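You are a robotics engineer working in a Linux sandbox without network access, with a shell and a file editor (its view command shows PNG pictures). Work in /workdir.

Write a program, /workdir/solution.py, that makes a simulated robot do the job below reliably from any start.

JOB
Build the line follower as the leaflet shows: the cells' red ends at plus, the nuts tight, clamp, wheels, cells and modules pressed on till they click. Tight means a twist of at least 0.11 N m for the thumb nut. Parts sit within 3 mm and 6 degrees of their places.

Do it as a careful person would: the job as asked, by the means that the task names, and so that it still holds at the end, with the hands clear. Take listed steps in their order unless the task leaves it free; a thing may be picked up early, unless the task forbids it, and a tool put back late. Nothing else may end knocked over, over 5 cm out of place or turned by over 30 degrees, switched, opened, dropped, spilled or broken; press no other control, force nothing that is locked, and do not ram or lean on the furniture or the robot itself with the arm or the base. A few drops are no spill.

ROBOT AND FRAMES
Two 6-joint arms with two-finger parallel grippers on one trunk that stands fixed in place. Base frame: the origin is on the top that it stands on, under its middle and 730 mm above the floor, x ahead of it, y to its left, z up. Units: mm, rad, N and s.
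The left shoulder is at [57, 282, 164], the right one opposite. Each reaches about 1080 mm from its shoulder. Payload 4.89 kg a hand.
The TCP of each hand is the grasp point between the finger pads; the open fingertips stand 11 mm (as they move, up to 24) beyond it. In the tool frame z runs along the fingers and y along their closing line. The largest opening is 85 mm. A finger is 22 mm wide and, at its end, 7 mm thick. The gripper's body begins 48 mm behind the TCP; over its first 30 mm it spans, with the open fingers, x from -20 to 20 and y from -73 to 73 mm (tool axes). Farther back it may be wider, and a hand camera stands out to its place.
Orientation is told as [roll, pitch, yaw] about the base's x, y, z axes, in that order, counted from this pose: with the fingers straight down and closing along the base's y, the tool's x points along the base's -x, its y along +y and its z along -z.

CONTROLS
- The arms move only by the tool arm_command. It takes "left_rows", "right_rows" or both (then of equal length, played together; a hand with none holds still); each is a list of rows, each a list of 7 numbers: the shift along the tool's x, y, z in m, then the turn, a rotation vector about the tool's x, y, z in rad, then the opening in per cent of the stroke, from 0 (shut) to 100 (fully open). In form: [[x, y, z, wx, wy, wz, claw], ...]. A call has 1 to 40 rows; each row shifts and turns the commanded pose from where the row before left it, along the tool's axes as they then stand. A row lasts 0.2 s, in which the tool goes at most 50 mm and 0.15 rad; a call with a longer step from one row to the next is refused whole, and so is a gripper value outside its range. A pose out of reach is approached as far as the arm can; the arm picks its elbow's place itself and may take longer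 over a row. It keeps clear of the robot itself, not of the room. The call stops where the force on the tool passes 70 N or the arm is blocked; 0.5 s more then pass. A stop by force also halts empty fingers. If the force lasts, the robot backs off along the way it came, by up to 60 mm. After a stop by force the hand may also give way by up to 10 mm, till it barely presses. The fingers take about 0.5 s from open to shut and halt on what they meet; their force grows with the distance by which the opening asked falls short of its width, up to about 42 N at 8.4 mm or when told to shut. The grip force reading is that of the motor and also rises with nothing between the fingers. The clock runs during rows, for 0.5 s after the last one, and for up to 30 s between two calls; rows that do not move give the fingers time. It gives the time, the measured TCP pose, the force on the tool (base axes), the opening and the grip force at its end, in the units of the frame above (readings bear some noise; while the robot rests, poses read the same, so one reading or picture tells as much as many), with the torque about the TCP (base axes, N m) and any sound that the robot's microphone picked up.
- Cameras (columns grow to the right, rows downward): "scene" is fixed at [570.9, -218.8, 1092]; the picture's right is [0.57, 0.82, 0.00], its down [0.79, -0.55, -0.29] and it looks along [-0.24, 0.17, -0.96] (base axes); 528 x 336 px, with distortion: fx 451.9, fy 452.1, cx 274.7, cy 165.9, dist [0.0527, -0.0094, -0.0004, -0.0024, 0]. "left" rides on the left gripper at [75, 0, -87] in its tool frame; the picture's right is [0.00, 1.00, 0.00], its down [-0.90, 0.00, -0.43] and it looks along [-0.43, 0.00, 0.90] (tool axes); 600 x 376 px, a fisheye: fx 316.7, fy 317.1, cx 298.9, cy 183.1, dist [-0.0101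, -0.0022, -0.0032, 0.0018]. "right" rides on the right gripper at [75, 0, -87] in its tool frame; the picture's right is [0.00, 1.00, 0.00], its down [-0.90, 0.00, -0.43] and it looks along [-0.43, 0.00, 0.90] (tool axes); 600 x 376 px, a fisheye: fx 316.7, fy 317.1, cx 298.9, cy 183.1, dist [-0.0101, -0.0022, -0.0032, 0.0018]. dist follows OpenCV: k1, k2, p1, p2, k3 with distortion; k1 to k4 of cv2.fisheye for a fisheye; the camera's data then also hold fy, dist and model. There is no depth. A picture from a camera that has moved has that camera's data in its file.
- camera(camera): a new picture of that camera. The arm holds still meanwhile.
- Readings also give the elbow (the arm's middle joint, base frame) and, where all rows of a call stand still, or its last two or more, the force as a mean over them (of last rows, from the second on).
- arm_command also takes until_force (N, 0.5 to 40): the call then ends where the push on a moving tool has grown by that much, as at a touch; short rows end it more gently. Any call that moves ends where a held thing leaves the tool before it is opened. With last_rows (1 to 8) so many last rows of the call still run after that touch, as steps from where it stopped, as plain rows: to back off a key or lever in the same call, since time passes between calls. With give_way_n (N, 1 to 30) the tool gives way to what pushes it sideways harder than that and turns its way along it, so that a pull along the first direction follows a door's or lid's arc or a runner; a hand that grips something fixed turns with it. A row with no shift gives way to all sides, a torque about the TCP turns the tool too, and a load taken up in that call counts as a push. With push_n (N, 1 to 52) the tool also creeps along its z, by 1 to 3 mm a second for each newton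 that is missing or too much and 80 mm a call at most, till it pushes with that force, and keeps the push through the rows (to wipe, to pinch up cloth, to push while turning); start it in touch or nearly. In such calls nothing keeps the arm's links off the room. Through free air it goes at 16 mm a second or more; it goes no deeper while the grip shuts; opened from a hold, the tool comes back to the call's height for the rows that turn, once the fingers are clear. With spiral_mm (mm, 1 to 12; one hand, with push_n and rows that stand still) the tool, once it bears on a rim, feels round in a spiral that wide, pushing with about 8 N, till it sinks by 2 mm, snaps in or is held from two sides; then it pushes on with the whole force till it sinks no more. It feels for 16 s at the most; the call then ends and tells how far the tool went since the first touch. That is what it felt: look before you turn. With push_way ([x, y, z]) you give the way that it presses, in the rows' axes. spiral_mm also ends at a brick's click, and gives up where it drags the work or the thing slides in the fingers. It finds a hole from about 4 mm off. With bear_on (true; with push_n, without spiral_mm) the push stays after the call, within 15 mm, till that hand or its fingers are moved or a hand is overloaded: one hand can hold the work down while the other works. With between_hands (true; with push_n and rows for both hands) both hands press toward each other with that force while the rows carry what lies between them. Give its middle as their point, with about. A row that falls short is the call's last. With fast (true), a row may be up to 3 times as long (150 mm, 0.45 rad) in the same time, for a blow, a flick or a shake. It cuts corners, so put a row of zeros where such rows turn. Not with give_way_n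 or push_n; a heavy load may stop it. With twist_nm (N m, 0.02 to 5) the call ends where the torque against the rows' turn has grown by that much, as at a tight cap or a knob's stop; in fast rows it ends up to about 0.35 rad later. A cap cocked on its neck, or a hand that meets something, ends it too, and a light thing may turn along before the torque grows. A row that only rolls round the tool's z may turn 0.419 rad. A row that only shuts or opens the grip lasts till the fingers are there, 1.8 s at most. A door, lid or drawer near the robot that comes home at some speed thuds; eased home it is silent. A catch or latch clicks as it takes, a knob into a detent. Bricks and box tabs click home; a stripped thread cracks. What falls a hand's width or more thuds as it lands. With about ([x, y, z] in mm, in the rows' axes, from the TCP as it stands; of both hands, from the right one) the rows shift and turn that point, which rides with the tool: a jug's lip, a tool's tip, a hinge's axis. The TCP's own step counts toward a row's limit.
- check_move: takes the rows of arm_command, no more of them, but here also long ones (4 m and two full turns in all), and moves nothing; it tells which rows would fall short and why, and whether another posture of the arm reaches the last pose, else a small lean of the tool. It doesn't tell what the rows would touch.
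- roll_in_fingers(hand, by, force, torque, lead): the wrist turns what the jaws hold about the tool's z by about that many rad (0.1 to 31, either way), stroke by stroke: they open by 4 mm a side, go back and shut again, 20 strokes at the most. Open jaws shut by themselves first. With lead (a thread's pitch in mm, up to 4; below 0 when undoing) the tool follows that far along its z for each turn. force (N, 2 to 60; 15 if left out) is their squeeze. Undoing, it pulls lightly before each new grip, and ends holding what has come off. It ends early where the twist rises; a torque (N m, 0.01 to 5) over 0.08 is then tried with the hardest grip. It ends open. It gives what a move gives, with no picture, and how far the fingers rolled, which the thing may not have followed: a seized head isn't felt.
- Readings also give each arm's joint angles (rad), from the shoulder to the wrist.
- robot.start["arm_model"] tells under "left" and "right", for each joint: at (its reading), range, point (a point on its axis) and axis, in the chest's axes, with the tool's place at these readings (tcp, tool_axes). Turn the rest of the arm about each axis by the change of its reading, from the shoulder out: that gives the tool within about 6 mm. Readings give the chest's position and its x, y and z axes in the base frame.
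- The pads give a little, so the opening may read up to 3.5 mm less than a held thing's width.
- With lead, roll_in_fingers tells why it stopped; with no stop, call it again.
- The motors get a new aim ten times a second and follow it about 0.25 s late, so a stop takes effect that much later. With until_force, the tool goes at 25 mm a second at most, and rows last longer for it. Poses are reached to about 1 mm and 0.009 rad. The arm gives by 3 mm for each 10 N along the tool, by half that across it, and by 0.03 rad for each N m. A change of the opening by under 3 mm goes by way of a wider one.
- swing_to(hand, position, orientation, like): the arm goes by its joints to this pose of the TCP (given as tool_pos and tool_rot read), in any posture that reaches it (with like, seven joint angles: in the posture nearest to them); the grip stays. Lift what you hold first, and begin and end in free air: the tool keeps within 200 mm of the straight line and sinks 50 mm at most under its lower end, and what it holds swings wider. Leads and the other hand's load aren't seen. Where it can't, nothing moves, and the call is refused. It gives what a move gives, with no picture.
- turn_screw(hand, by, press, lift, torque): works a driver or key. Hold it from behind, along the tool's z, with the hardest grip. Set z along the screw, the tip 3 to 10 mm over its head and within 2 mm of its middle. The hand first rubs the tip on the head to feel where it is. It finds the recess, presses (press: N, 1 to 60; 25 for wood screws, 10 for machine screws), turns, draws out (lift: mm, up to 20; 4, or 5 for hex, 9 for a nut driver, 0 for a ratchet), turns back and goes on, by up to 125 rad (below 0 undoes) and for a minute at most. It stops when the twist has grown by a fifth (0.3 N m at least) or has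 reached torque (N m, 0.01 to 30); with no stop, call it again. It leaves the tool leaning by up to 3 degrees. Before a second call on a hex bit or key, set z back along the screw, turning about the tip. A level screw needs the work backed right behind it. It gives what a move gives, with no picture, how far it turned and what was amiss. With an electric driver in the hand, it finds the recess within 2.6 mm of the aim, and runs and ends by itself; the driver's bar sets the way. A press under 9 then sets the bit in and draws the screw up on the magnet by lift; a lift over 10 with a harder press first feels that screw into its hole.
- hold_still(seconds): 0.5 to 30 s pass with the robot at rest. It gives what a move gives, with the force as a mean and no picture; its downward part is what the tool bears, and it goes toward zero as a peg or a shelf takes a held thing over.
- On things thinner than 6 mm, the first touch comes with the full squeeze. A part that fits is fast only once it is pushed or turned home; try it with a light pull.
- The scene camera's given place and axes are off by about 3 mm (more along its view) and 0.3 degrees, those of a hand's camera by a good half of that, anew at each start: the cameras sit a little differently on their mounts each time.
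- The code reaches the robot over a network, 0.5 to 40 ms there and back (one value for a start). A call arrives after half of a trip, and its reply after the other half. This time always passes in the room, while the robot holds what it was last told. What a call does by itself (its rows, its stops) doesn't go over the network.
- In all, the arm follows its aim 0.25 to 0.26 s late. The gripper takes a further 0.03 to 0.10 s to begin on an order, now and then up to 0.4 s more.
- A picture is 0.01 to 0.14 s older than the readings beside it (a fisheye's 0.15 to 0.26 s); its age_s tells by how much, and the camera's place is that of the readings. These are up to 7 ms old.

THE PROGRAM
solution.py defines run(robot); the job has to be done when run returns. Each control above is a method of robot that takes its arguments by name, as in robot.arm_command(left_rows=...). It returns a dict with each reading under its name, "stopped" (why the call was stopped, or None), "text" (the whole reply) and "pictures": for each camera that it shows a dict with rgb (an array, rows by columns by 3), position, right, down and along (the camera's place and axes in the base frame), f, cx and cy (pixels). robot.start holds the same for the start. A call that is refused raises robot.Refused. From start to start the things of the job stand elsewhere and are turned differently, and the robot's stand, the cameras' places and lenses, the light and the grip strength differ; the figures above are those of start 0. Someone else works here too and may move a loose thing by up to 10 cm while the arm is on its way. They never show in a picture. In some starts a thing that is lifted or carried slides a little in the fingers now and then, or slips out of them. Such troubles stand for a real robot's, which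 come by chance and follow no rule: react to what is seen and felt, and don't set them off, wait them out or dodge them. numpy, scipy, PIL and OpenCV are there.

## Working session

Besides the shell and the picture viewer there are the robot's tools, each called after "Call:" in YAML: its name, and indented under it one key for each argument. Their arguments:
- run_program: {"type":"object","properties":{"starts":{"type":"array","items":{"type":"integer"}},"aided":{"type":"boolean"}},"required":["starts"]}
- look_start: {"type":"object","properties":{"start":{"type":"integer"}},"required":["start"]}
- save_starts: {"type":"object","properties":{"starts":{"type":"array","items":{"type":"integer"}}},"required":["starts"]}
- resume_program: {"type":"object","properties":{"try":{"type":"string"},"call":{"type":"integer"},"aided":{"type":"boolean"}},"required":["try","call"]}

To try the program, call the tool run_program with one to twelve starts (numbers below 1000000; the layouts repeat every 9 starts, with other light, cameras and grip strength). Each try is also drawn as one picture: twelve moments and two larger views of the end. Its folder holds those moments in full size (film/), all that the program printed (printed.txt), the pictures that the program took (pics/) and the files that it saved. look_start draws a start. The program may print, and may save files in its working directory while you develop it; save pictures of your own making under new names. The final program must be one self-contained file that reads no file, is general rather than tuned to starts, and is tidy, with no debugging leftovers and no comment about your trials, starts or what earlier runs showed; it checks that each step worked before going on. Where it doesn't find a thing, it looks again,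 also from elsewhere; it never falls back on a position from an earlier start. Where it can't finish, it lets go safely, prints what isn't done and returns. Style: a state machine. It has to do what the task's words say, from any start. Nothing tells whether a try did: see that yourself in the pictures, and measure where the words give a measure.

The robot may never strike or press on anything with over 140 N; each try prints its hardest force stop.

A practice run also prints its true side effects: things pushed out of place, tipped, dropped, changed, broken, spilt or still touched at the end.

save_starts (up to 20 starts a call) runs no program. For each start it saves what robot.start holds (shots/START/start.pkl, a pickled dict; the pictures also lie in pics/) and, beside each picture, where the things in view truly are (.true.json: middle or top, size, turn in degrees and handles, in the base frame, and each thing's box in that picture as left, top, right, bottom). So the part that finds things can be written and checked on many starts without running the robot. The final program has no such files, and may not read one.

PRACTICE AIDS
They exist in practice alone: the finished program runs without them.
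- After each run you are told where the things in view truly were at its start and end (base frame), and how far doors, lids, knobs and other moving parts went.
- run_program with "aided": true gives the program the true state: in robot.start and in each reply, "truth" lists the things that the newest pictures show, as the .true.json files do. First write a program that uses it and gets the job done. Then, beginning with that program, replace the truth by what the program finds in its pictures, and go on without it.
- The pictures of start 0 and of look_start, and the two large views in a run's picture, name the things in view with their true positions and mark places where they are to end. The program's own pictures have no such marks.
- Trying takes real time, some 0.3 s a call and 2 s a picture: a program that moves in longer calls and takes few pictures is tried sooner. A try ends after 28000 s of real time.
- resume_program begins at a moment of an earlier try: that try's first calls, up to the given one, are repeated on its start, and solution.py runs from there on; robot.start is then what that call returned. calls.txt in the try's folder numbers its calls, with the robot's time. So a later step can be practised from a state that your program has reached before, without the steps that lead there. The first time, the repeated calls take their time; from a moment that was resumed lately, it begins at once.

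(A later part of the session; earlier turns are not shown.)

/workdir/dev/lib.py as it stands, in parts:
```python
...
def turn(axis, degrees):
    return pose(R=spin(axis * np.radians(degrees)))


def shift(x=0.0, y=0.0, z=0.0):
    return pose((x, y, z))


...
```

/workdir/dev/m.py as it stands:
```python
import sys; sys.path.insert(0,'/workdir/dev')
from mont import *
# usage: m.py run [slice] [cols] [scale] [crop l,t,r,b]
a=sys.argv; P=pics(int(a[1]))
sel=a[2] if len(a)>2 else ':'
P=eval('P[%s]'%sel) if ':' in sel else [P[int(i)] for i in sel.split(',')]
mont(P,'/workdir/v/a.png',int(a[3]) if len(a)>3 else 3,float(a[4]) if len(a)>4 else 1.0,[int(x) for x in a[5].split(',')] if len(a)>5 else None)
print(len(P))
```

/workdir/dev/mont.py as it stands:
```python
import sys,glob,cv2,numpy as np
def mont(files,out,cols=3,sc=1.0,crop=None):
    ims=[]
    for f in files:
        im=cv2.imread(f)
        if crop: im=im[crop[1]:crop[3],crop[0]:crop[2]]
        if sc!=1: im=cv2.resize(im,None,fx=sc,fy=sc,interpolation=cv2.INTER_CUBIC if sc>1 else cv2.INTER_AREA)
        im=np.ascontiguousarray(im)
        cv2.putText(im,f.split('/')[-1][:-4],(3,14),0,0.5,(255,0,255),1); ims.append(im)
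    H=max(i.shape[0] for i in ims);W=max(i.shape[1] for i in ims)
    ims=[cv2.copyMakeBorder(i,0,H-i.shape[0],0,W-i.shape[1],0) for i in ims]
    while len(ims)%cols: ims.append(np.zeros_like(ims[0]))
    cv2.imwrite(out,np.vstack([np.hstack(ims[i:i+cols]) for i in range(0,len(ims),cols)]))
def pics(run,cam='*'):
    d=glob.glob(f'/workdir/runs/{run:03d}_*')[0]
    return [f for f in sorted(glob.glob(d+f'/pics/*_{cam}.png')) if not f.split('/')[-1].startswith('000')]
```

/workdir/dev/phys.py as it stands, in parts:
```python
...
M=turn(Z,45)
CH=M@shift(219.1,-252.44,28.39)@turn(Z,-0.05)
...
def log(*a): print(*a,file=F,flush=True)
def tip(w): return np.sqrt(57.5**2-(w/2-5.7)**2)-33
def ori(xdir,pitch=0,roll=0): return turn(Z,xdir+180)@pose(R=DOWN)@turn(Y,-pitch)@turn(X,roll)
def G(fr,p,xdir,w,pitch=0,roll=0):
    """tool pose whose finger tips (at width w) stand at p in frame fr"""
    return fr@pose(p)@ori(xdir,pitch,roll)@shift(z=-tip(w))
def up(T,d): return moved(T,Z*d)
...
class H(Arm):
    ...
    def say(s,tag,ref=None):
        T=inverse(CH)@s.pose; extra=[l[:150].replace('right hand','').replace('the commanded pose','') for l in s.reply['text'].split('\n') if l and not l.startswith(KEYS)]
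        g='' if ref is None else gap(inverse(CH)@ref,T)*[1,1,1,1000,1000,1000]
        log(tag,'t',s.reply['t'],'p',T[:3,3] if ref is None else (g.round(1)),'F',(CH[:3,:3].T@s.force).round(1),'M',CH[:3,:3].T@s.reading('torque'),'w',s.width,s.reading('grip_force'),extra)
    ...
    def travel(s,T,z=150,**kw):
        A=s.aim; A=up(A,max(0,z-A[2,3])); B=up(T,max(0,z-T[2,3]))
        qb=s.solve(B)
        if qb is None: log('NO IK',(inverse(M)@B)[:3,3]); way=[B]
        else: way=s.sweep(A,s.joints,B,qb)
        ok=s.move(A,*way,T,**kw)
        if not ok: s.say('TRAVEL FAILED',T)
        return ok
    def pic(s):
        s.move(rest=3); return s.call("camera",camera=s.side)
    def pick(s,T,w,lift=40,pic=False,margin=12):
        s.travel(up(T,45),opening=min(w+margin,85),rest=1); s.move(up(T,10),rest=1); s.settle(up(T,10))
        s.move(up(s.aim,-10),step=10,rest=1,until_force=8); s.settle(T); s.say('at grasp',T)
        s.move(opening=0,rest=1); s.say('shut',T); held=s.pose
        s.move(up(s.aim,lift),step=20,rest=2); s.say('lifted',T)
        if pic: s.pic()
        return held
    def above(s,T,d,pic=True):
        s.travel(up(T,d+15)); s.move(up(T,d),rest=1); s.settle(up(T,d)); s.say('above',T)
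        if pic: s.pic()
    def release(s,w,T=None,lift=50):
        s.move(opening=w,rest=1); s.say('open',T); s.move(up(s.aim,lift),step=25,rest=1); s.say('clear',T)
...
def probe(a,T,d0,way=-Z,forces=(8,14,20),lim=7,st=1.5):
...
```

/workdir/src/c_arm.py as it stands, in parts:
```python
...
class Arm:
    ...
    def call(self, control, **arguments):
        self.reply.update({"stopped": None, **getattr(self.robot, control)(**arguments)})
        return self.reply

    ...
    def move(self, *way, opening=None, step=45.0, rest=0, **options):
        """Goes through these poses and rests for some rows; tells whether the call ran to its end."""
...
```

```bash
cd /workdir; cat runs/013*/log.txt | cut -c1-210; python dev/m.py 13 -32: 7 .8 140,76,460,376
```

```text
open t 170.9 p [-53.9   57.59  25.01] F [ 0.1  0.1 -0.2] M [-0.03  0.03  0.02] w 66.5 0.1 []
clear t 172.2 p [-51.71  57.23  75.41] F [0.1 0.4 0.7] M [ 0.01 -0.03  0.  ] w 66.5 0.1 []
at grasp t 186.0 p [-0.5 -0.1 -0.3 -7.  -0.6 -6.8] F [-0.6 -0.4  0.3] M [-0.02  0.02 -0.02] w 68.5 0.1 []
shut t 187.4 p [-0.4 -0.8 -0.3 -7.   1.4 -5.8] F [ 0.1 -0.5 -0.5] M [-0.01  0.03  0.01] w 55.6 42.0 []
lifted t 189.0 p [-0.1  0.5 60.4 -7.   1.4 -5.8] F [-0.8 -0.6 -1.5] M [-0.01 -0.   -0.02] w 55.6 41.7 []
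above t 197.5 p [ 0.2 -0.5 -0.3  2.   7.   0.5] F [-0.4 -0.1 -0.1] M [0.02 0.04 0.01] w 55.6 41.6 []
  in t 199.6 p [11.   0.3 -0.3  2.   7.   0.5] F [ 0.6 -0.7 -1.3] M [ 0.   -0.01  0.  ] w 55.6 41.6 []
  in t 200.5 p [10.2  0.2 -0.4  2.   7.   0.5] F [-0.4 -0.2 -0.1] M [-0.01  0.01  0.03] w 55.6 42.0 []
  in t 201.4 p [ 8.3 -0.3 -0.6  2.   7.   0.5] F [-0.4  1.1 -1. ] M [-0.01  0.01  0.01] w 55.6 42.0 []
  in t 202.4 p [ 6.5  0.4 -0.6 -0.   7.   0.5] F [0.2 0.2 0.2] M [0.03 0.   0.  ] w 55.6 41.4 []
  in t 203.3 p [ 5.   0.1 -0.2  2.   7.   0.5] F [ 0.2  0.5 -0.3] M [-0.01 -0.02  0.01] w 55.6 42.1 []
  in t 204.2 p [ 4.  -0.1 -0.6  2.   7.   0.5] F [ 0.2 -0.5  0. ] M [-0.01 -0.01 -0.03] w 55.6 41.3 []
  in t 205.2 p [ 2.3 -0.4  0.5  2.   7.   0.5] F [-0.4  0.1  0.1] M [-0.01  0.01  0.  ] w 55.6 41.2 []
  in t 206.1 p [ 0.8 -0.3  0.1  2.   7.   2.5] F [1.3 0.4 0.9] M [-0.02 -0.01  0.05] w 55.6 41.7 []
  in t 207.0 p [ 0.3 -0.3  0.1  2.   3.   4.5] F [ 3.5  0.8 -0.3] M [ 0.01 -0.06  0.09] w 55.6 41.3 []
  push 8 t 208.1 p [ 0.1 -0.1  0.4 -0.   2.   8.5] F [ 6.3 -1.1 -0.1] M [ 0.04 -0.13  0.27] w 55.6 42.1 []
  push 12 t 209.3 p [-0.6  0.3  1.   2.  -5.  11.5] F [12.8  0.1  0.8] M [-0.05 -0.25  0.38] w 55.6 41.6 []
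open t 211.8 p [-0.5  0.2  0.5  2.  -5.  11.5] F [-0.5 -0.1  1.4] M [-0.03 -0.01 -0.03] w 66.3 0.0 []
clear t 213.1 p [-3.8  0.2 50.  -0.   1.   2.5] F [-0.4 -0.9 -0.3] M [ 0.   -0.01  0.04] w 66.3 0.0 []
SENSOR
TRAVEL FAILED t 217.0 p [ -6.4   2.4   1.6  -3.9   9.  -14.4] F [ 0.1 -0.4  0.5] M [-0.01 -0.    0.01] w 36.6 0.1 []
at grasp t 225.8 p [-0.1  0.  -0.2 -3.  -2.  -0.4] F [-0.5 -0.1 -0.6] M [ 0.02 -0.02  0.  ] w 36.6 0.1 []
shut t 226.7 p [-0.1  0.  -0.3 -3.  -2.  -0.4] F [ 1.1  1.  -0.5] M [-0.04 -0.04  0.  ] w 24.1 41.6 []
lifted t 228.3 p [-0.1 -0.3 39.8 -2.  -2.  -0.4] F [0.1 0.2 0.6] M [0.01 0.05 0.01] w 24.1 42.0 []
above t 236.8 p [-0.7  0.2 11.6  0.   0.  -6.5] F [0.5 0.6 0.2] M [ 0.01 -0.01  0.01] w 24.1 41.7 []
  in t 238.9 p [-0.8  0.5  9.6  0.   0.  -6.5] F [-0.1 -0.6 -0.3] M [-0.01  0.02 -0.02] w 24.1 42.0 []
  in t 239.8 p [-0.7 -0.6  8.6  0.   0.  -6.5] F [0.2 0.8 0. ] M [-0.    0.04  0.01] w 24.1 41.3 []
  in t 240.7 p [-0.5 -0.7  6.8  0.   0.  -6.5] F [-0.8 -0.5  0.3] M [ 0.02 -0.01 -0.03] w 24.1 41.7 []
  in t 241.6 p [-0.2 -0.7  5.4  0.   0.  -6.5] F [ 0.1  0.3 -0.3] M [ 0.04  0.   -0.01] w 24.1 41.5 []
  in t 242.6 p [-0.2 -0.3  4.8 -0.  -2.  -6.5] F [ 0.1 -1.5  2. ] M [-0.01 -0.03 -0.01] w 24.1 41.7 []
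  in t 243.5 p [-0.5 -0.4  2.5 -2.  -2.  -6.5] F [ 0.9 -2.8  1. ] M [-0.1  -0.07  0.07] w 24.1 41.7 []
  in t 244.4 p [-0.5 -1.   1.1  0.   0.  -6.5] F [ 0.1 -2.  -0.7] M [-0.07  0.01 -0.02] w 24.1 42.1 []
  in t 245.4 p [-0.2 -0.7 -0.5 -2.  -2.  -7.5] F [ 2.2 -4.7 -0.2] M [-0.05 -0.08  0.02] w 24.1 41.6 ['heard: snap']
  push 8 t 246.5 p [-0.2 -0.7 -0.6 -0.  -2.  -6.5] F [-1.6 -3.4  7.4] M [-0.02 -0.05  0.03] w 24.1 41.7 []
  push 14 t 247.6 p [-0.2 -0.7 -0.6 -0.  -2.  -6.5] F [-2.  -2.8 12.4] M [-0.03  0.06  0.03] w 24.1 41.7 []
  push 20 t 248.7 p [-0.1 -0.7 -0.6 -0.  -2.  -6.5] F [-5.3 -2.3 20.8] M [0.06 0.06 0.01] w 24.1 42.2 []
open t 251.3 p [-0.2 -0.8 -0.7 -1.  -2.  -6.5] F [ 0.4 -0.5 -0.1] M [ 0.   -0.01  0.  ] w 32.0 0.0 []
clear t 252.6 p [-1.1 -0.  42.  -1.  -2.  -6.5] F [ 0.8 -0.1  0.1] M [-0.01 -0.01  0.02] w 32.0 0.0 []
CELL
at grasp t 266.9 p [-0.7  0.1  0.1  2.  -2.   3.6] F [-0.2  0.1  0. ] M [-0.04 -0.01 -0.01] w 26.2 0.0 []
shut t 267.8 p [-0.7  0.1  0.1  2.  -2.   3.6] F [-0.4 -0.5  0.5] M [-0.04 -0.01 -0.03] w 18.6 42.0 []
lifted t 269.1 p [-0.8  0.4 39.9  2.  -2.   3.6] F [-0.4 -0.2 -0.3] M [ 0.03  0.   -0.04] w 18.6 41.4 []
above t 278.6 p [ 0.3  0.9 18.4 -2.  -2.   0.5] F [-1.  -0.1 -1.4] M [-0.03 -0.   -0.03] w 18.6 41.9 []
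  in t 280.7 p [ 0.3  1.2 15.9 -2.  -2.   0.5] F [-0.3  0.4  0.2] M [-0.02 -0.01 -0.01] w 18.6 42.0 []
  in t 281.6 p [ 0.4  0.9 13.9 -2.  -2.   0.5] F [-0.1 -0.4 -1. ] M [ 0.   -0.01 -0.03] w 18.6 41.6 []
  in t 282.6 p [ 0.1  1.  12.7 -2.  -4.   0.5] F [-0.8 -0.   1.5] M [-0.01 -0.02 -0.05] w 18.6 41.3 []
  in t 283.5 p [-0.2  1.  10.1 -2.  -2.   0.5] F [-0.8  0.7 -0.3] M [ 0.01  0.04 -0.01] w 18.6 41.6 []
  in t 284.4 p [ 0.2  1.2  8.1 -2.  -2.   0.5] F [ 0.2 -0.1 -0.2] M [-0.02  0.02  0.  ] w 18.6 41.7 []
  in t 285.4 p [-0.2  1.   6.8 -3.  -2.   0.5] F [-1.2 -0.9  1.3] M [-0.02  0.01 -0.01] w 18.6 41.8 []
  in t 286.3 p [-0.1  0.8  5.4 -3.  -0.   0.5] F [-3.7 -1.9  3.6] M [-0.03  0.04 -0.01] w 18.6 41.7 []
  in t 287.2 p [ 0.   0.5  2.9 -3.  -0.   0.5] F [-5.1 -1.6  4.6] M [-0.04  0.01 -0.01] w 18.6 41.7 []
  in t 288.1 p [-0.1  0.4  1.6 -3.  -2.   0.5] F [-5.9 -0.9  3.7] M [-0.02  0.04 -0.02] w 18.6 42.3 []
  in t 289.1 p [-0.   0.3  0.2 -3.  -2.   0.5] F [-6.1 -1.   4. ] M [-0.01  0.02 -0.04] w 18.6 41.8 ['heard: snap']
  push 8 t 290.2 p [ 0.   0.4  0.2 -3.  -2.   0.5] F [-7.   0.3  7.6] M [-0.01 -0.01  0.  ] w 18.6 41.8 []
  push 14 t 291.3 p [ 0.1  0.3  0.1 -3.  -2.   0.5] F [-7.1 -0.1 13.9] M [ 0.04  0.11 -0.03] w 18.6 41.8 []
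  push 20 t 292.5 p [ 0.1  0.3  0.1 -3.  -4.   0.5] F [-6.2  0.3 17.8] M [-0.    0.14  0.  ] w 18.6 42.3 []
open t 295.6 p [-0.   0.3  0.2 -2.  -2.   0.5] F [-0.1  0.4  0.3] M [ 0.02 -0.01 -0.01] w 23.1 0.1 []
clear t 297.0 p [ 0.9  0.7 42.2 -2.  -2.   0.5] F [0.1 0.3 0.5] M [-0.03 -0.   -0.03] w 23.1 0.0 []
CELL
at grasp t 312.1 p [-0.2 -0.6 -0.3 -5.  -5.  -0.4] F [-0.2  0.1  0.5] M [0.01 0.   0.01] w 25.9 0.2 []
shut t 313.1 p [-0.2 -0.5 -0.2 -4.  -5.  -0.4] F [-0.5  0.4  0.1] M [-0.01  0.02  0.  ] w 18.4 41.3 []
lifted t 314.6 p [-1.  -0.9 39.3 -5.  -5.  -0.4] F [-0.1  0.4 -1.2] M [-0.    0.04 -0.01] w 18.4 41.6 []
above t 327.3 p [-0.8  0.1 17.7  0.   2.  -4.9] F [ 0.8 -0.4  0. ] M [0.04 0.04 0.  ] w 18.4 41.8 []
  in t 329.4 p [-1.   0.4 15.7  0.   2.  -4.9] F [-0.6 -0.3  0.3] M [ 0.03  0.04 -0.02] w 18.4 42.4 []
  in t 330.3 p [-0.8  0.5 14.7  0.   3.  -4.9] F [0.1 0.3 4. ] M [-0.03  0.11 -0.04] w 18.4 41.3 []
  in t 331.2 p [-0.6  0.4 14.4 -2.   7.  -4.9] F [ 0.1 -1.4  6.6] M [0.01 0.24 0.  ] w 18.4 41.8 []
  in t 332.2 p [ 0.1  0.2 12.5  0.   7.  -4.9] F [0.4 0.6 8.6] M [-0.04  0.35  0.01] w 18.4 41.3 []
  push 8 t 333.3 p [ 0.1  0.1 12.5  0.   7.  -4.9] F [-0.4  0.3  5.5] M [0.01 0.19 0.01] w 18.4 41.1 []
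  push 14 t 334.4 p [ 0.2  0.2  9.9  0.   5.  -3.9] F [1.6 1.3 9.4] M [ 0.05  0.28 -0.02] w 18.4 41.6 []
  push 20 t 335.5 p [ 1.1 -0.1  3.7 -0.  -9.  -3.9] F [-0.2  1.2 11.4] M [-0.01 -0.2  -0.01] w 18.4 41.4 []
open t 338.0 p [  1.1  -0.1   3.7  -0.  -10.   -3.9] F [ 0.4  0.3 -0.2] M [ 0.01 -0.01 -0.01] w 23.0 0.0 []
clear t 339.2 p [ 0.1 -0.3 50.2 -2.  -2.  -3.9] F [-0.9 -0.2  0. ] M [ 0.03  0.01 -0.02] w 23.0 0.0 []
PILLAR
at grasp t 355.3 p [-0.6 -0.5  0.3  2.  -3.  -2.4] F [ 0.2 -0.4 -0.7] M [0.01 0.03 0.01] w 28.2 0.0 []
shut t 356.2 p [-0.5 -0.5  0.2 -0.   5.  -1.4] F [-0.6 -0.3 -0.5] M [-0.01 -0.    0.01] w 13.5 41.7 []
lifted t 357.5 p [-0.7 -0.5 40.3 -2.   2.  -1.4] F [0.6 0.1 0.1] M [-0.04 -0.01 -0.05] w 13.5 41.8 []
above t 366.4 p [ 0.7 -0.  50.   1.  -0.  -0.5] F [ 0.1  0.7 -0.8] M [0.01 0.02 0.02] w 13.5 41.8 []
  in t 368.5 p [ 0.2  1.  47.7  1.  -0.  -0.5] F [ 0.1  0.4 -1.7] M [-0.01  0.02 -0.03] w 13.5 42.0 []
  in t 369.4 p [ 0.3  0.8 46.7  1.  -0.  -0.5] F [0.1 0.2 0. ] M [ 0.06  0.03 -0.02] w 13.5 41.7 []
  in t 370.4 p [ 0.4  0.8 45.4  0.   0.  -0.5] F [-0.1 -0.5  1.9] M [-0.02  0.01 -0.02] w 13.5 41.8 []
  in t 371.3 p [-0.3  0.7 43.6  1.  -0.  -0.5] F [-0.3 -1.7 -0.2] M [ 0.01 -0.04  0.02] w 13.5 41.4 []
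  in t 372.2 p [-0.3  0.5 41.9  1.  -0.  -0.5] F [0.4 0.1 0.1] M [-0.01  0.02 -0.03] w 13.5 41.3 []
  in t 373.1 p [-0.3  0.6 40.6  1.  -0.  -0.5] F [ 0.8  0.1 -0.2] M [0.02 0.02 0.02] w 13.5 42.0 []
  in t 374.1 p [-0.3  0.5 39.1  1.  -0.  -0.5] F [ 0.1  0.1 -0.4] M [0.01 0.   0.01] w 13.5 42.5 []
  in t 375.0 p [-0.1  0.5 37.5  1.  -0.  -0.5] F [ 0.3 -0.7 -0.8] M [ 0.01 -0.01  0.03] w 13.5 42.0 []
  in t 375.9 p [-0.3  0.6 36.2  1.  -0.  -0.5] F [ 0.8 -0.3  0.1] M [ 0.03 -0.01  0.  ] w 13.5 41.3 []
  in t 376.9 p [-0.3  0.6 34.3  1.  -0.  -0.5] F [ 0.  -0.1  0.4] M [0. 0. 0.] w 13.5 41.7 []
down t 380.1 p [-0.5 -0.4  1.2  1.  -0.  -0.5] F [0.2 0.2 1.1] M [-0.01 -0.01  0.01] w 13.5 41.6 []
open t 381.0 p [-0.5 -0.3  1.1 -7.  -2.  -0.5] F [0.4 1.1 0.4] M [-0.01  0.03  0.01] w 22.3 0.1 []
clear t 382.1 p [-0.5 -0.3 51.4 -7.  -2.  -0.5] F [ 0.3 -0.1 -0.7] M [-0.02  0.02 -0.01] w 22.3 0.0 []
PILLAR
at grasp t 397.1 p [-0.5 -0.8 -0.9  0.  -7.2  3.6] F [0.1 0.1 0.3] M [ 0.03 -0.01 -0.03] w 28.3 0.1 []
shut t 398.0 p [ 0.  -0.7 -0.9  0.  -7.2  3.6] F [-0.3  0.1  0.7] M [ 0.01 -0.03  0.01] w 13.6 42.0 []
lifted t 399.5 p [-0.3 -0.3 39.6  0.  -7.2  3.6] F [ 0.5  0.4 -0.3] M [ 0.04 -0.01 -0.04] w 13.6 42.0 []
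above t 407.7 p [-0.  -0.2 50.   0.   1.8 -0.5] F [-0.5  0.8 -0.2] M [-0.04 -0.02  0.  ] w 13.6 41.8 []
  in t 409.8 p [ 0.1 -0.  48.5  0.   1.8 -0.5] F [0.1 0.2 0.1] M [0.02 0.04 0.01] w 13.6 41.5 []
  in t 410.7 p [ 0.  -0.1 47.   0.   1.8 -0.5] F [-0.3 -0.1 -0.3] M [ 0.01 -0.02  0.03] w 13.6 41.8 []
  in t 411.7 p [-0.  -0.4 46.   0.   1.8 -0.5] F [0.2 0.1 0.1] M [-0.01  0.01 -0.01] w 13.6 41.5 []
  in t 412.6 p [ 0.  -0.2 44.2  0.   1.8 -0.5] F [-0.4  0.2  1. ] M [-0.01 -0.03  0.  ] w 13.6 41.7 []
  in t 413.5 p [ 0.9 -0.1 42.5  0.   1.8 -0.5] F [-0.9 -0.4  0.3] M [-0.03  0.04  0.02] w 13.6 41.6 []
  in t 414.5 p [ 1.  -0.1 41.1  0.   1.8 -0.5] F [-0.5 -0.1  0.5] M [-0.04 -0.01  0.  ] w 13.6 41.4 []
  in t 415.4 p [ 0.8 -0.  39.5  0.   1.8 -0.5] F [ 0.6 -0.4 -0.4] M [ 0.01 -0.01 -0.01] w 13.6 41.6 []
  in t 416.3 p [ 0.9 -0.2 38.4  0.   1.8 -0.5] F [-0.4 -0.2  0.4] M [ 0.   -0.01  0.  ] w 13.6 41.9 []
  in t 417.2 p [ 0.7 -0.1 36.9  0.   1.8 -0.5] F [ 0.5 -0.8 -0.3] M [-0.02 -0.01 -0.01] w 13.6 42.1 []
  in t 418.2 p [ 0.9 -0.1 35.3  0.   1.8 -0.5] F [ 0.6 -0.4  0.1] M [ 0.   -0.01 -0.04] w 13.6 42.0 []
down t 421.4 p [ 0.1 -0.3  2.1  0.   1.8 -0.5] F [ 0.1  0.3 -0.3] M [0.02 0.01 0.02] w 13.6 41.9 []
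open t 422.3 p [ 0.5 -0.8  2.4  0.   1.8 -0.5] F [-0.1  0.1  0.9] M [0.01 0.   0.02] w 22.3 0.0 []
clear t 423.5 p [ 0.5 -0.1 52.3 -0.  -0.2 -0.5] F [0.4 0.1 0.1] M [0.01 0.   0.  ] w 22.3 0.1 []
PILLAR
at grasp t 438.8 p [ 0.1  0.2  0.4  4.6 -2.  -0.3] F [-0.2  0.2  0.4] M [-0.01 -0.03  0.  ] w 28.5 0.0 []
shut t 439.8 p [ 0.1  0.2  0.3  4.6 -2.  -0.3] F [-1.2  0.4  0.2] M [ 0.01 -0.02  0.05] w 13.5 42.5 []
lifted t 441.3 p [ 0.2  0.2 40.2 -0.   0.   1.6] F [0.1 0.1 0.1] M [-0.    0.01  0.  ] w 0.0 29.7 []
above t 450.1 p [-0.4 -0.1 49.9 -0.   0.   2.5] F [-0.8  0.3 -1.4] M [ 0.01 -0.01  0.03] w 0.0 30.7 []
  in t 452.2 p [-0.3 -0.4 48.7 -0.   0.   2.5] F [-0.3 -0.4 -0.1] M [ 0.01 -0.01  0.  ] w 0.0 29.8 []
  in t 453.1 p [-0.4 -0.5 46.6 -0.   0.   2.5] F [-0.3  0.3 -1. ] M [-0.01 -0.01 -0.02] w 0.0 30.2 []
  in t 454.0 p [-0.2 -0.2 45.1 -0.   0.   2.5] F [-0.6 -0.1 -1. ] M [-0.01 -0.03  0.  ] w 0.0 30.5 []
  in t 454.9 p [-0.  -0.1 43.5 -0.   0.   2.5] F [0.1 0.5 0.1] M [ 0.   -0.03  0.  ] w 0.0 29.5 []
  in t 455.9 p [-0.2 -0.3 42.  -0.   0.   2.5] F [0.1 0.4 0.1] M [-0.01 -0.02  0.  ] w 0.0 30.4 []
  in t 456.8 p [ 0.2 -0.2 40.7 -0.   0.   2.5] F [-0.4  0.1  0.4] M [ 0.01  0.   -0.01] w 0.0 30.6 []
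  in t 457.7 p [-0.  -0.3 39.4 -0.   0.   2.5] F [-0.1 -0.2  0.2] M [-0.03 -0.   -0.04] w 0.0 30.3 []
  in t 458.7 p [-0.  -0.4 37.4 -0.   0.   2.5] F [-0.1 -0.1  0.3] M [ 0.01 -0.04  0.  ] w 0.0 30.6 []
  in t 459.6 p [ 0.1 -0.2 36.3 -0.   0.   2.5] F [0.6 0.1 0.6] M [ 0.01 -0.01 -0.04] w 0.0 30.0 []
  in t 460.5 p [ 0.1 -0.4 34.8 -0.   0.   2.5] F [-0.8  0.9  0.1] M [0.02 0.02 0.03] w 0.0 30.5 []
down t 463.0 p [-0.1 -0.4 24.3 -0.   2.   2.5] F [ 1.8 -0.6  0.4] M [0.03 0.   0.02] w 0.0 29.9 ["stopped in row 3 (): the force on the tool changed by as much as was asked;  now lies on the row's line, as far 
open t 463.9 p [-0.2 -0.3 24.3 -0.   0.   2.5] F [-0.2  0.6 -0.5] M [ 0.01  0.03 -0.02] w 21.9 0.1 []
clear t 465.1 p [ 0.7 -0.  74.7 -0.   0.   2.5] F [ 0.  -0.1 -0.3] M [ 0.03  0.   -0.02] w 21.9 0.0 []
PILLAR
at grasp t 478.9 p [-0.4  0.  -0.1 -7.6 -0.5 -1.6] F [0.3 0.1 0.2] M [ 0.02 -0.02  0.02] w 27.9 0.0 []
shut t 479.9 p [-0.4  0.  -0.1 -5.9 -0.5 -2.7] F [-0.6 -0.1  0.5] M [-0.01  0.02  0.01] w 13.8 41.2 []
lifted t 481.2 p [-1.2  0.3 40.2 -1.7 -5.5 -0.3] F [ 0.1 -0.1 -1. ] M [ 0.03 -0.03 -0.01] w 13.8 41.7 []
above t 490.7 p [ 0.1 -0.3 49.8 -0.9 -5.5  0. ] F [0.  0.  0.7] M [-0.04 -0.02 -0.01] w 13.8 42.1 []
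  in t 492.8 p [ 0.2 -0.4 48.7 -0.9 -5.5  0. ] F [-0.5 -0.4  0.4] M [-0.03 -0.    0.  ] w 13.8 41.3 []
  in t 493.7 p [ 0.3 -0.4 46.9 -0.9 -5.5  0. ] F [ 0.3  0.3 -0.2] M [-0.01 -0.02  0.02] w 13.8 42.0 []
  in t 494.6 p [ 0.1 -0.3 45.7 -0.9 -5.5  0. ] F [-0.5 -0.9 -0.6] M [0.02 0.02 0.  ] w 13.8 41.7 []
  in t 495.6 p [-0.2 -0.4 43.5 -2.5 -2.5  1.1] F [-1.3 -0.7 -0.2] M [-0.04  0.03  0.01] w 13.8 41.8 []
  in t 496.5 p [-0.2 -0.4 42.3 -1.7 -5.5 -0.5] F [ 0.1 -0.4 -0.8] M [-0.02 -0.01  0.  ] w 13.8 41.3 []
  in t 497.4 p [-0.2 -0.6 40.6 -1.7 -5.5 -0.5] F [-0.6  0.5 -0.7] M [-0.01  0.04 -0.01] w 13.8 41.8 []
  in t 498.4 p [ 0.5 -0.4 39.7 -2.5 -3.5  1.1] F [-1.8 -0.7 -0.2] M [-0.06  0.06  0.  ] w 13.8 41.4 []
  in t 499.3 p [ 0.2 -0.  37.8 -1.7 -5.5 -0.5] F [-0.6  0.6  0.3] M [-0.    0.01 -0.03] w 13.8 41.5 []
  in t 500.2 p [ 0.2  0.1 36.1 -1.7 -5.5 -0.5] F [-0.9 -0.2  0.5] M [-0.01 -0.01  0.01] w 13.8 42.1 []
  in t 501.1 p [ 0.6  0.1 34.5 -1.7 -5.5 -0.5] F [ 0.1 -0.5 -0.1] M [-0.    0.03 -0.04] w 13.8 41.9 []
down t 504.4 p [ 0.2 -0.   0.1 -1.7 -5.5 -0.5] F [-0.2  0.9  0.9] M [ 0.04  0.01 -0.04] w 13.8 41.5 []
open t 505.3 p [ 0.1  0.1  0.1 -1.7 -5.5 -0.5] F [-0.2 -0.5  0.4] M [ 0.03  0.01 -0.02] w 22.4 0.0 []
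clear t 506.4 p [-0.6  0.3 50.3 -1.7 -7.5 -0.5] F [0.7 0.  0.6] M [-0.01 -0.02  0.01] w 22.4 0.1 []
32
```

View /workdir/v/a.png

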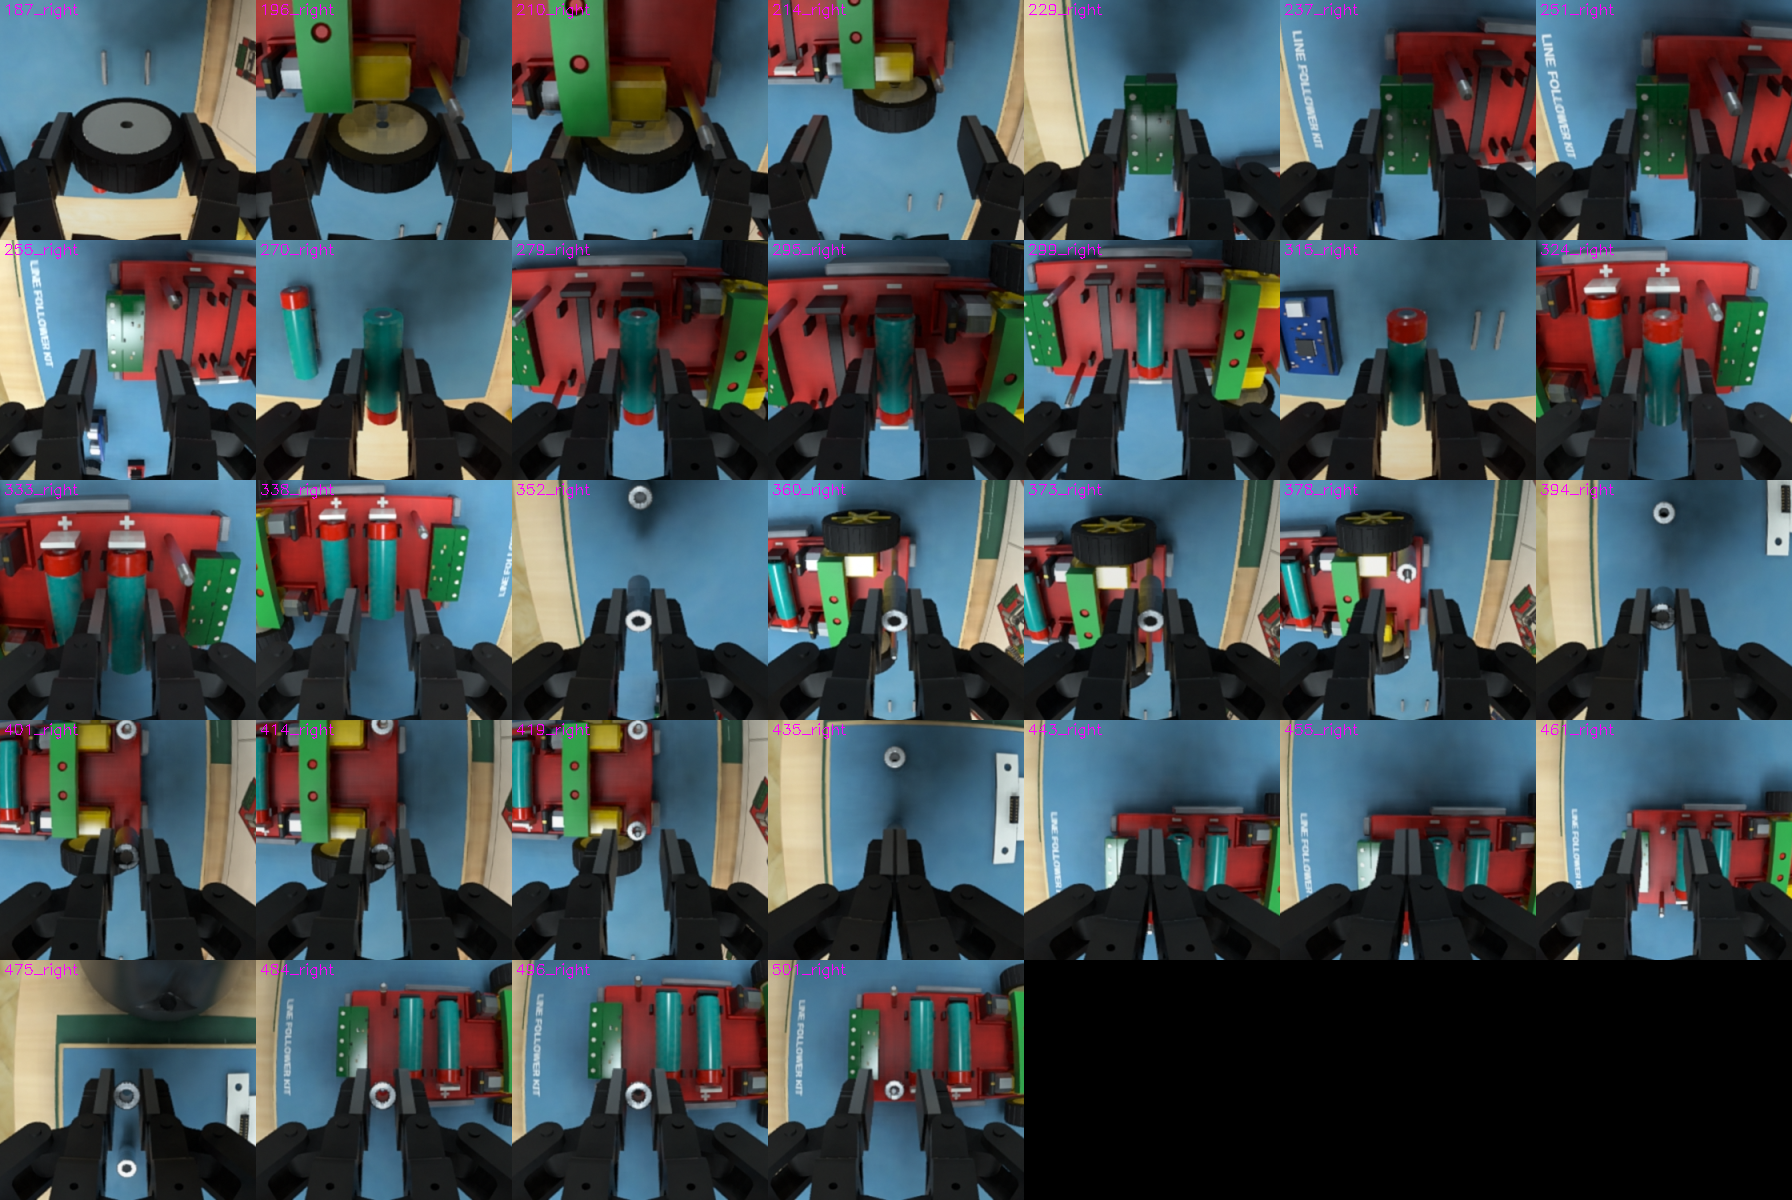

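```bash
cd /workdir; tail -1 runs/013*/calls.txt; cat > solution.py <<'E'
import sys; sys.path.insert(0,'/workdir/dev')
from phys import *
def run(robot):
    a=H(robot,'right')
    log('WHEEL regrip')
    T=G(CH,(58.7+1+3,57.3,8),180,56)
    a.pick(T,56,lift=0)
    probe(a,T,1,-CH[:3,0],(8,12,15)); a.release(66,T)
    log('CELL press')
    T=G(CH,(18,-45.3,19.5),180,0)
    a.travel(up(T,20),opening=0); a.pic()
    probe(a,T,18,forces=(8,14,20,30),st=3); a.move(up(a.aim,50)); a.pic()
    u,(x,y),pitch=-73.6,(-34,-65.7),22
    log('PILLAR')
    g=M@shift(u,-370,9+30)@ori(0,0)@turn(Z,180)@turn(Y,pitch)@shift(z=-tip(14)+8)
    a.pick(g,14,margin=14)
    T=CH@shift(x+.5,y-.5,30)@ori(180,0)@turn(Y,pitch)@shift(z=-tip(14)+8)
    a.above(T,50,pic=False)
    a.move(up(T,1),step=4,rest=1,until_force=6); a.say('down',T)
    a.release(22,T)
    log('DECK')
    rel=shift(0,0,4+5.5)@ori(180,0)@turn(Y,22)@shift(z=-tip(35.5))
    a.pick(M@shift(-91.3,-205.1,9)@rel,35.5,pic=True,lift=70)
    T=CH@shift(.5,8.3-.6,36)@rel
    a.above(T,14)
    probe(a,T,14,forces=(8,),st=2); a.pic(); a.release(44,T); a.pic()
    for i,(u,(x,y)) in enumerate(((409.3,(34,-65.7)),(461,(-34,82.3)))):
        log('NUT')
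        g=G(M,(u,-385,9+7),180,22)
        a.pick(g,22,pic=True)
        T=G(CH,(x+.5+i,y-.6,40+7),180,22)
        a.above(T,11)
        probe(a,T,11,forces=(5,),lim=4,st=2); a.pic()
        for k in range(3):
            a.call('roll_in_fingers',hand='right',by=20,force=15,torque=0.16,lead=0.8); a.aim=a.pose; a.opening=a.width; a.say('rolled',T); log(a.reply['text'][-420:], a.joints)
            if a.reply['stopped']: break
        a.release(34,T); a.pic()
E
```

```text
454 507.6 s camera
```

Call:
resume_program:
  try: "013_start0"
  call: 454
  aided: true

```text
start 0: the program ran to its end; ended at 965 s after 157 calls; force stops 0; side effects: none; picture: runs/014_start0/film.png
truly, at the start (base frame, mm): drive motor middle [203.0, -171.0, 20.0], turned 135.0 degrees; drive motor middle [482.0, 108.0, 20.0], turned 135.0 degrees; top deck middle [81.0, -209.0, 17.0], turned 45.0 degrees; deck pillar middle [173.0, -350.0, 27.0], turned 45.0 degrees; deck pillar middle [210.0, -313.0, 27.0], turned 45.0 degrees; deck pillar middle [247.0, -276.0, 27.0], turned 45.0 degrees; deck pillar middle [284.0, -240.0, 27.0], turned 45.0 degrees; motor clamp middle [468.0, 281.0, 14.0], turned 45.0 degrees; drive wheel middle [125.0, -100.0, 37.0], turned 135.0 degrees; drive wheel middle [411.0, 186.0, 37.0], turned 135.0 degrees; robot cell middle [508.0, 242.0, 18.0], turned 45.0 degrees; robot cell middle [547.0, 203.0, 18.0], turned -135.0 degrees; line sensor middle [336.0, -187.0, 15.0], turned 45.0 degrees; thumb nut middle [562.0, 18.0, 16.0], turned 45.0 degrees; thumb nut middle [599.0, 54.0, 16.0], turned 45.0 degrees; thumb nut middle [636.0, 91.0, 16.0], turned 45.0 degrees
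truly, at the end (base frame, mm): drive motor middle [279.0, -24.0, 39.0], turned 135.0 degrees; drive motor middle [335.0, 32.0, 39.0], turned 135.0 degrees; top deck middle [329.0, -17.0, 71.0], turned 45.0 degrees; deck pillar middle [357.0, -94.0, 46.0], turned 45.0 degrees; deck pillar middle [252.0, 10.0, 46.0], turned 42.0 degrees; motor clamp middle [307.0, 4.0, 57.0], turned 46.0 degrees; drive wheel middle [253.0, -22.0, 38.0], turned 135.0 degrees; drive wheel middle [333.0, 58.0, 38.0], turned 136.0 degrees; robot cell middle [344.0, -33.0, 39.0], turned 45.0 degrees; robot cell middle [366.0, -55.0, 39.0], turned 45.0 degrees; line sensor middle [398.0, -87.0, 34.0], turned 45.0 degrees; thumb nut middle [405.0, -46.0, 75.0], turned 25.0 degrees; thumb nut middle [252.0, 11.0, 75.0], turned 25.0 degrees; thumb nut middle [636.0, 91.0, 16.0], turned 45.0 degrees; thumb nut middle [673.0, 128.0, 16.0], turned 45.0 degrees; robot controller middle [596.0, 154.0, 20.0], turned 135.0 degrees
```

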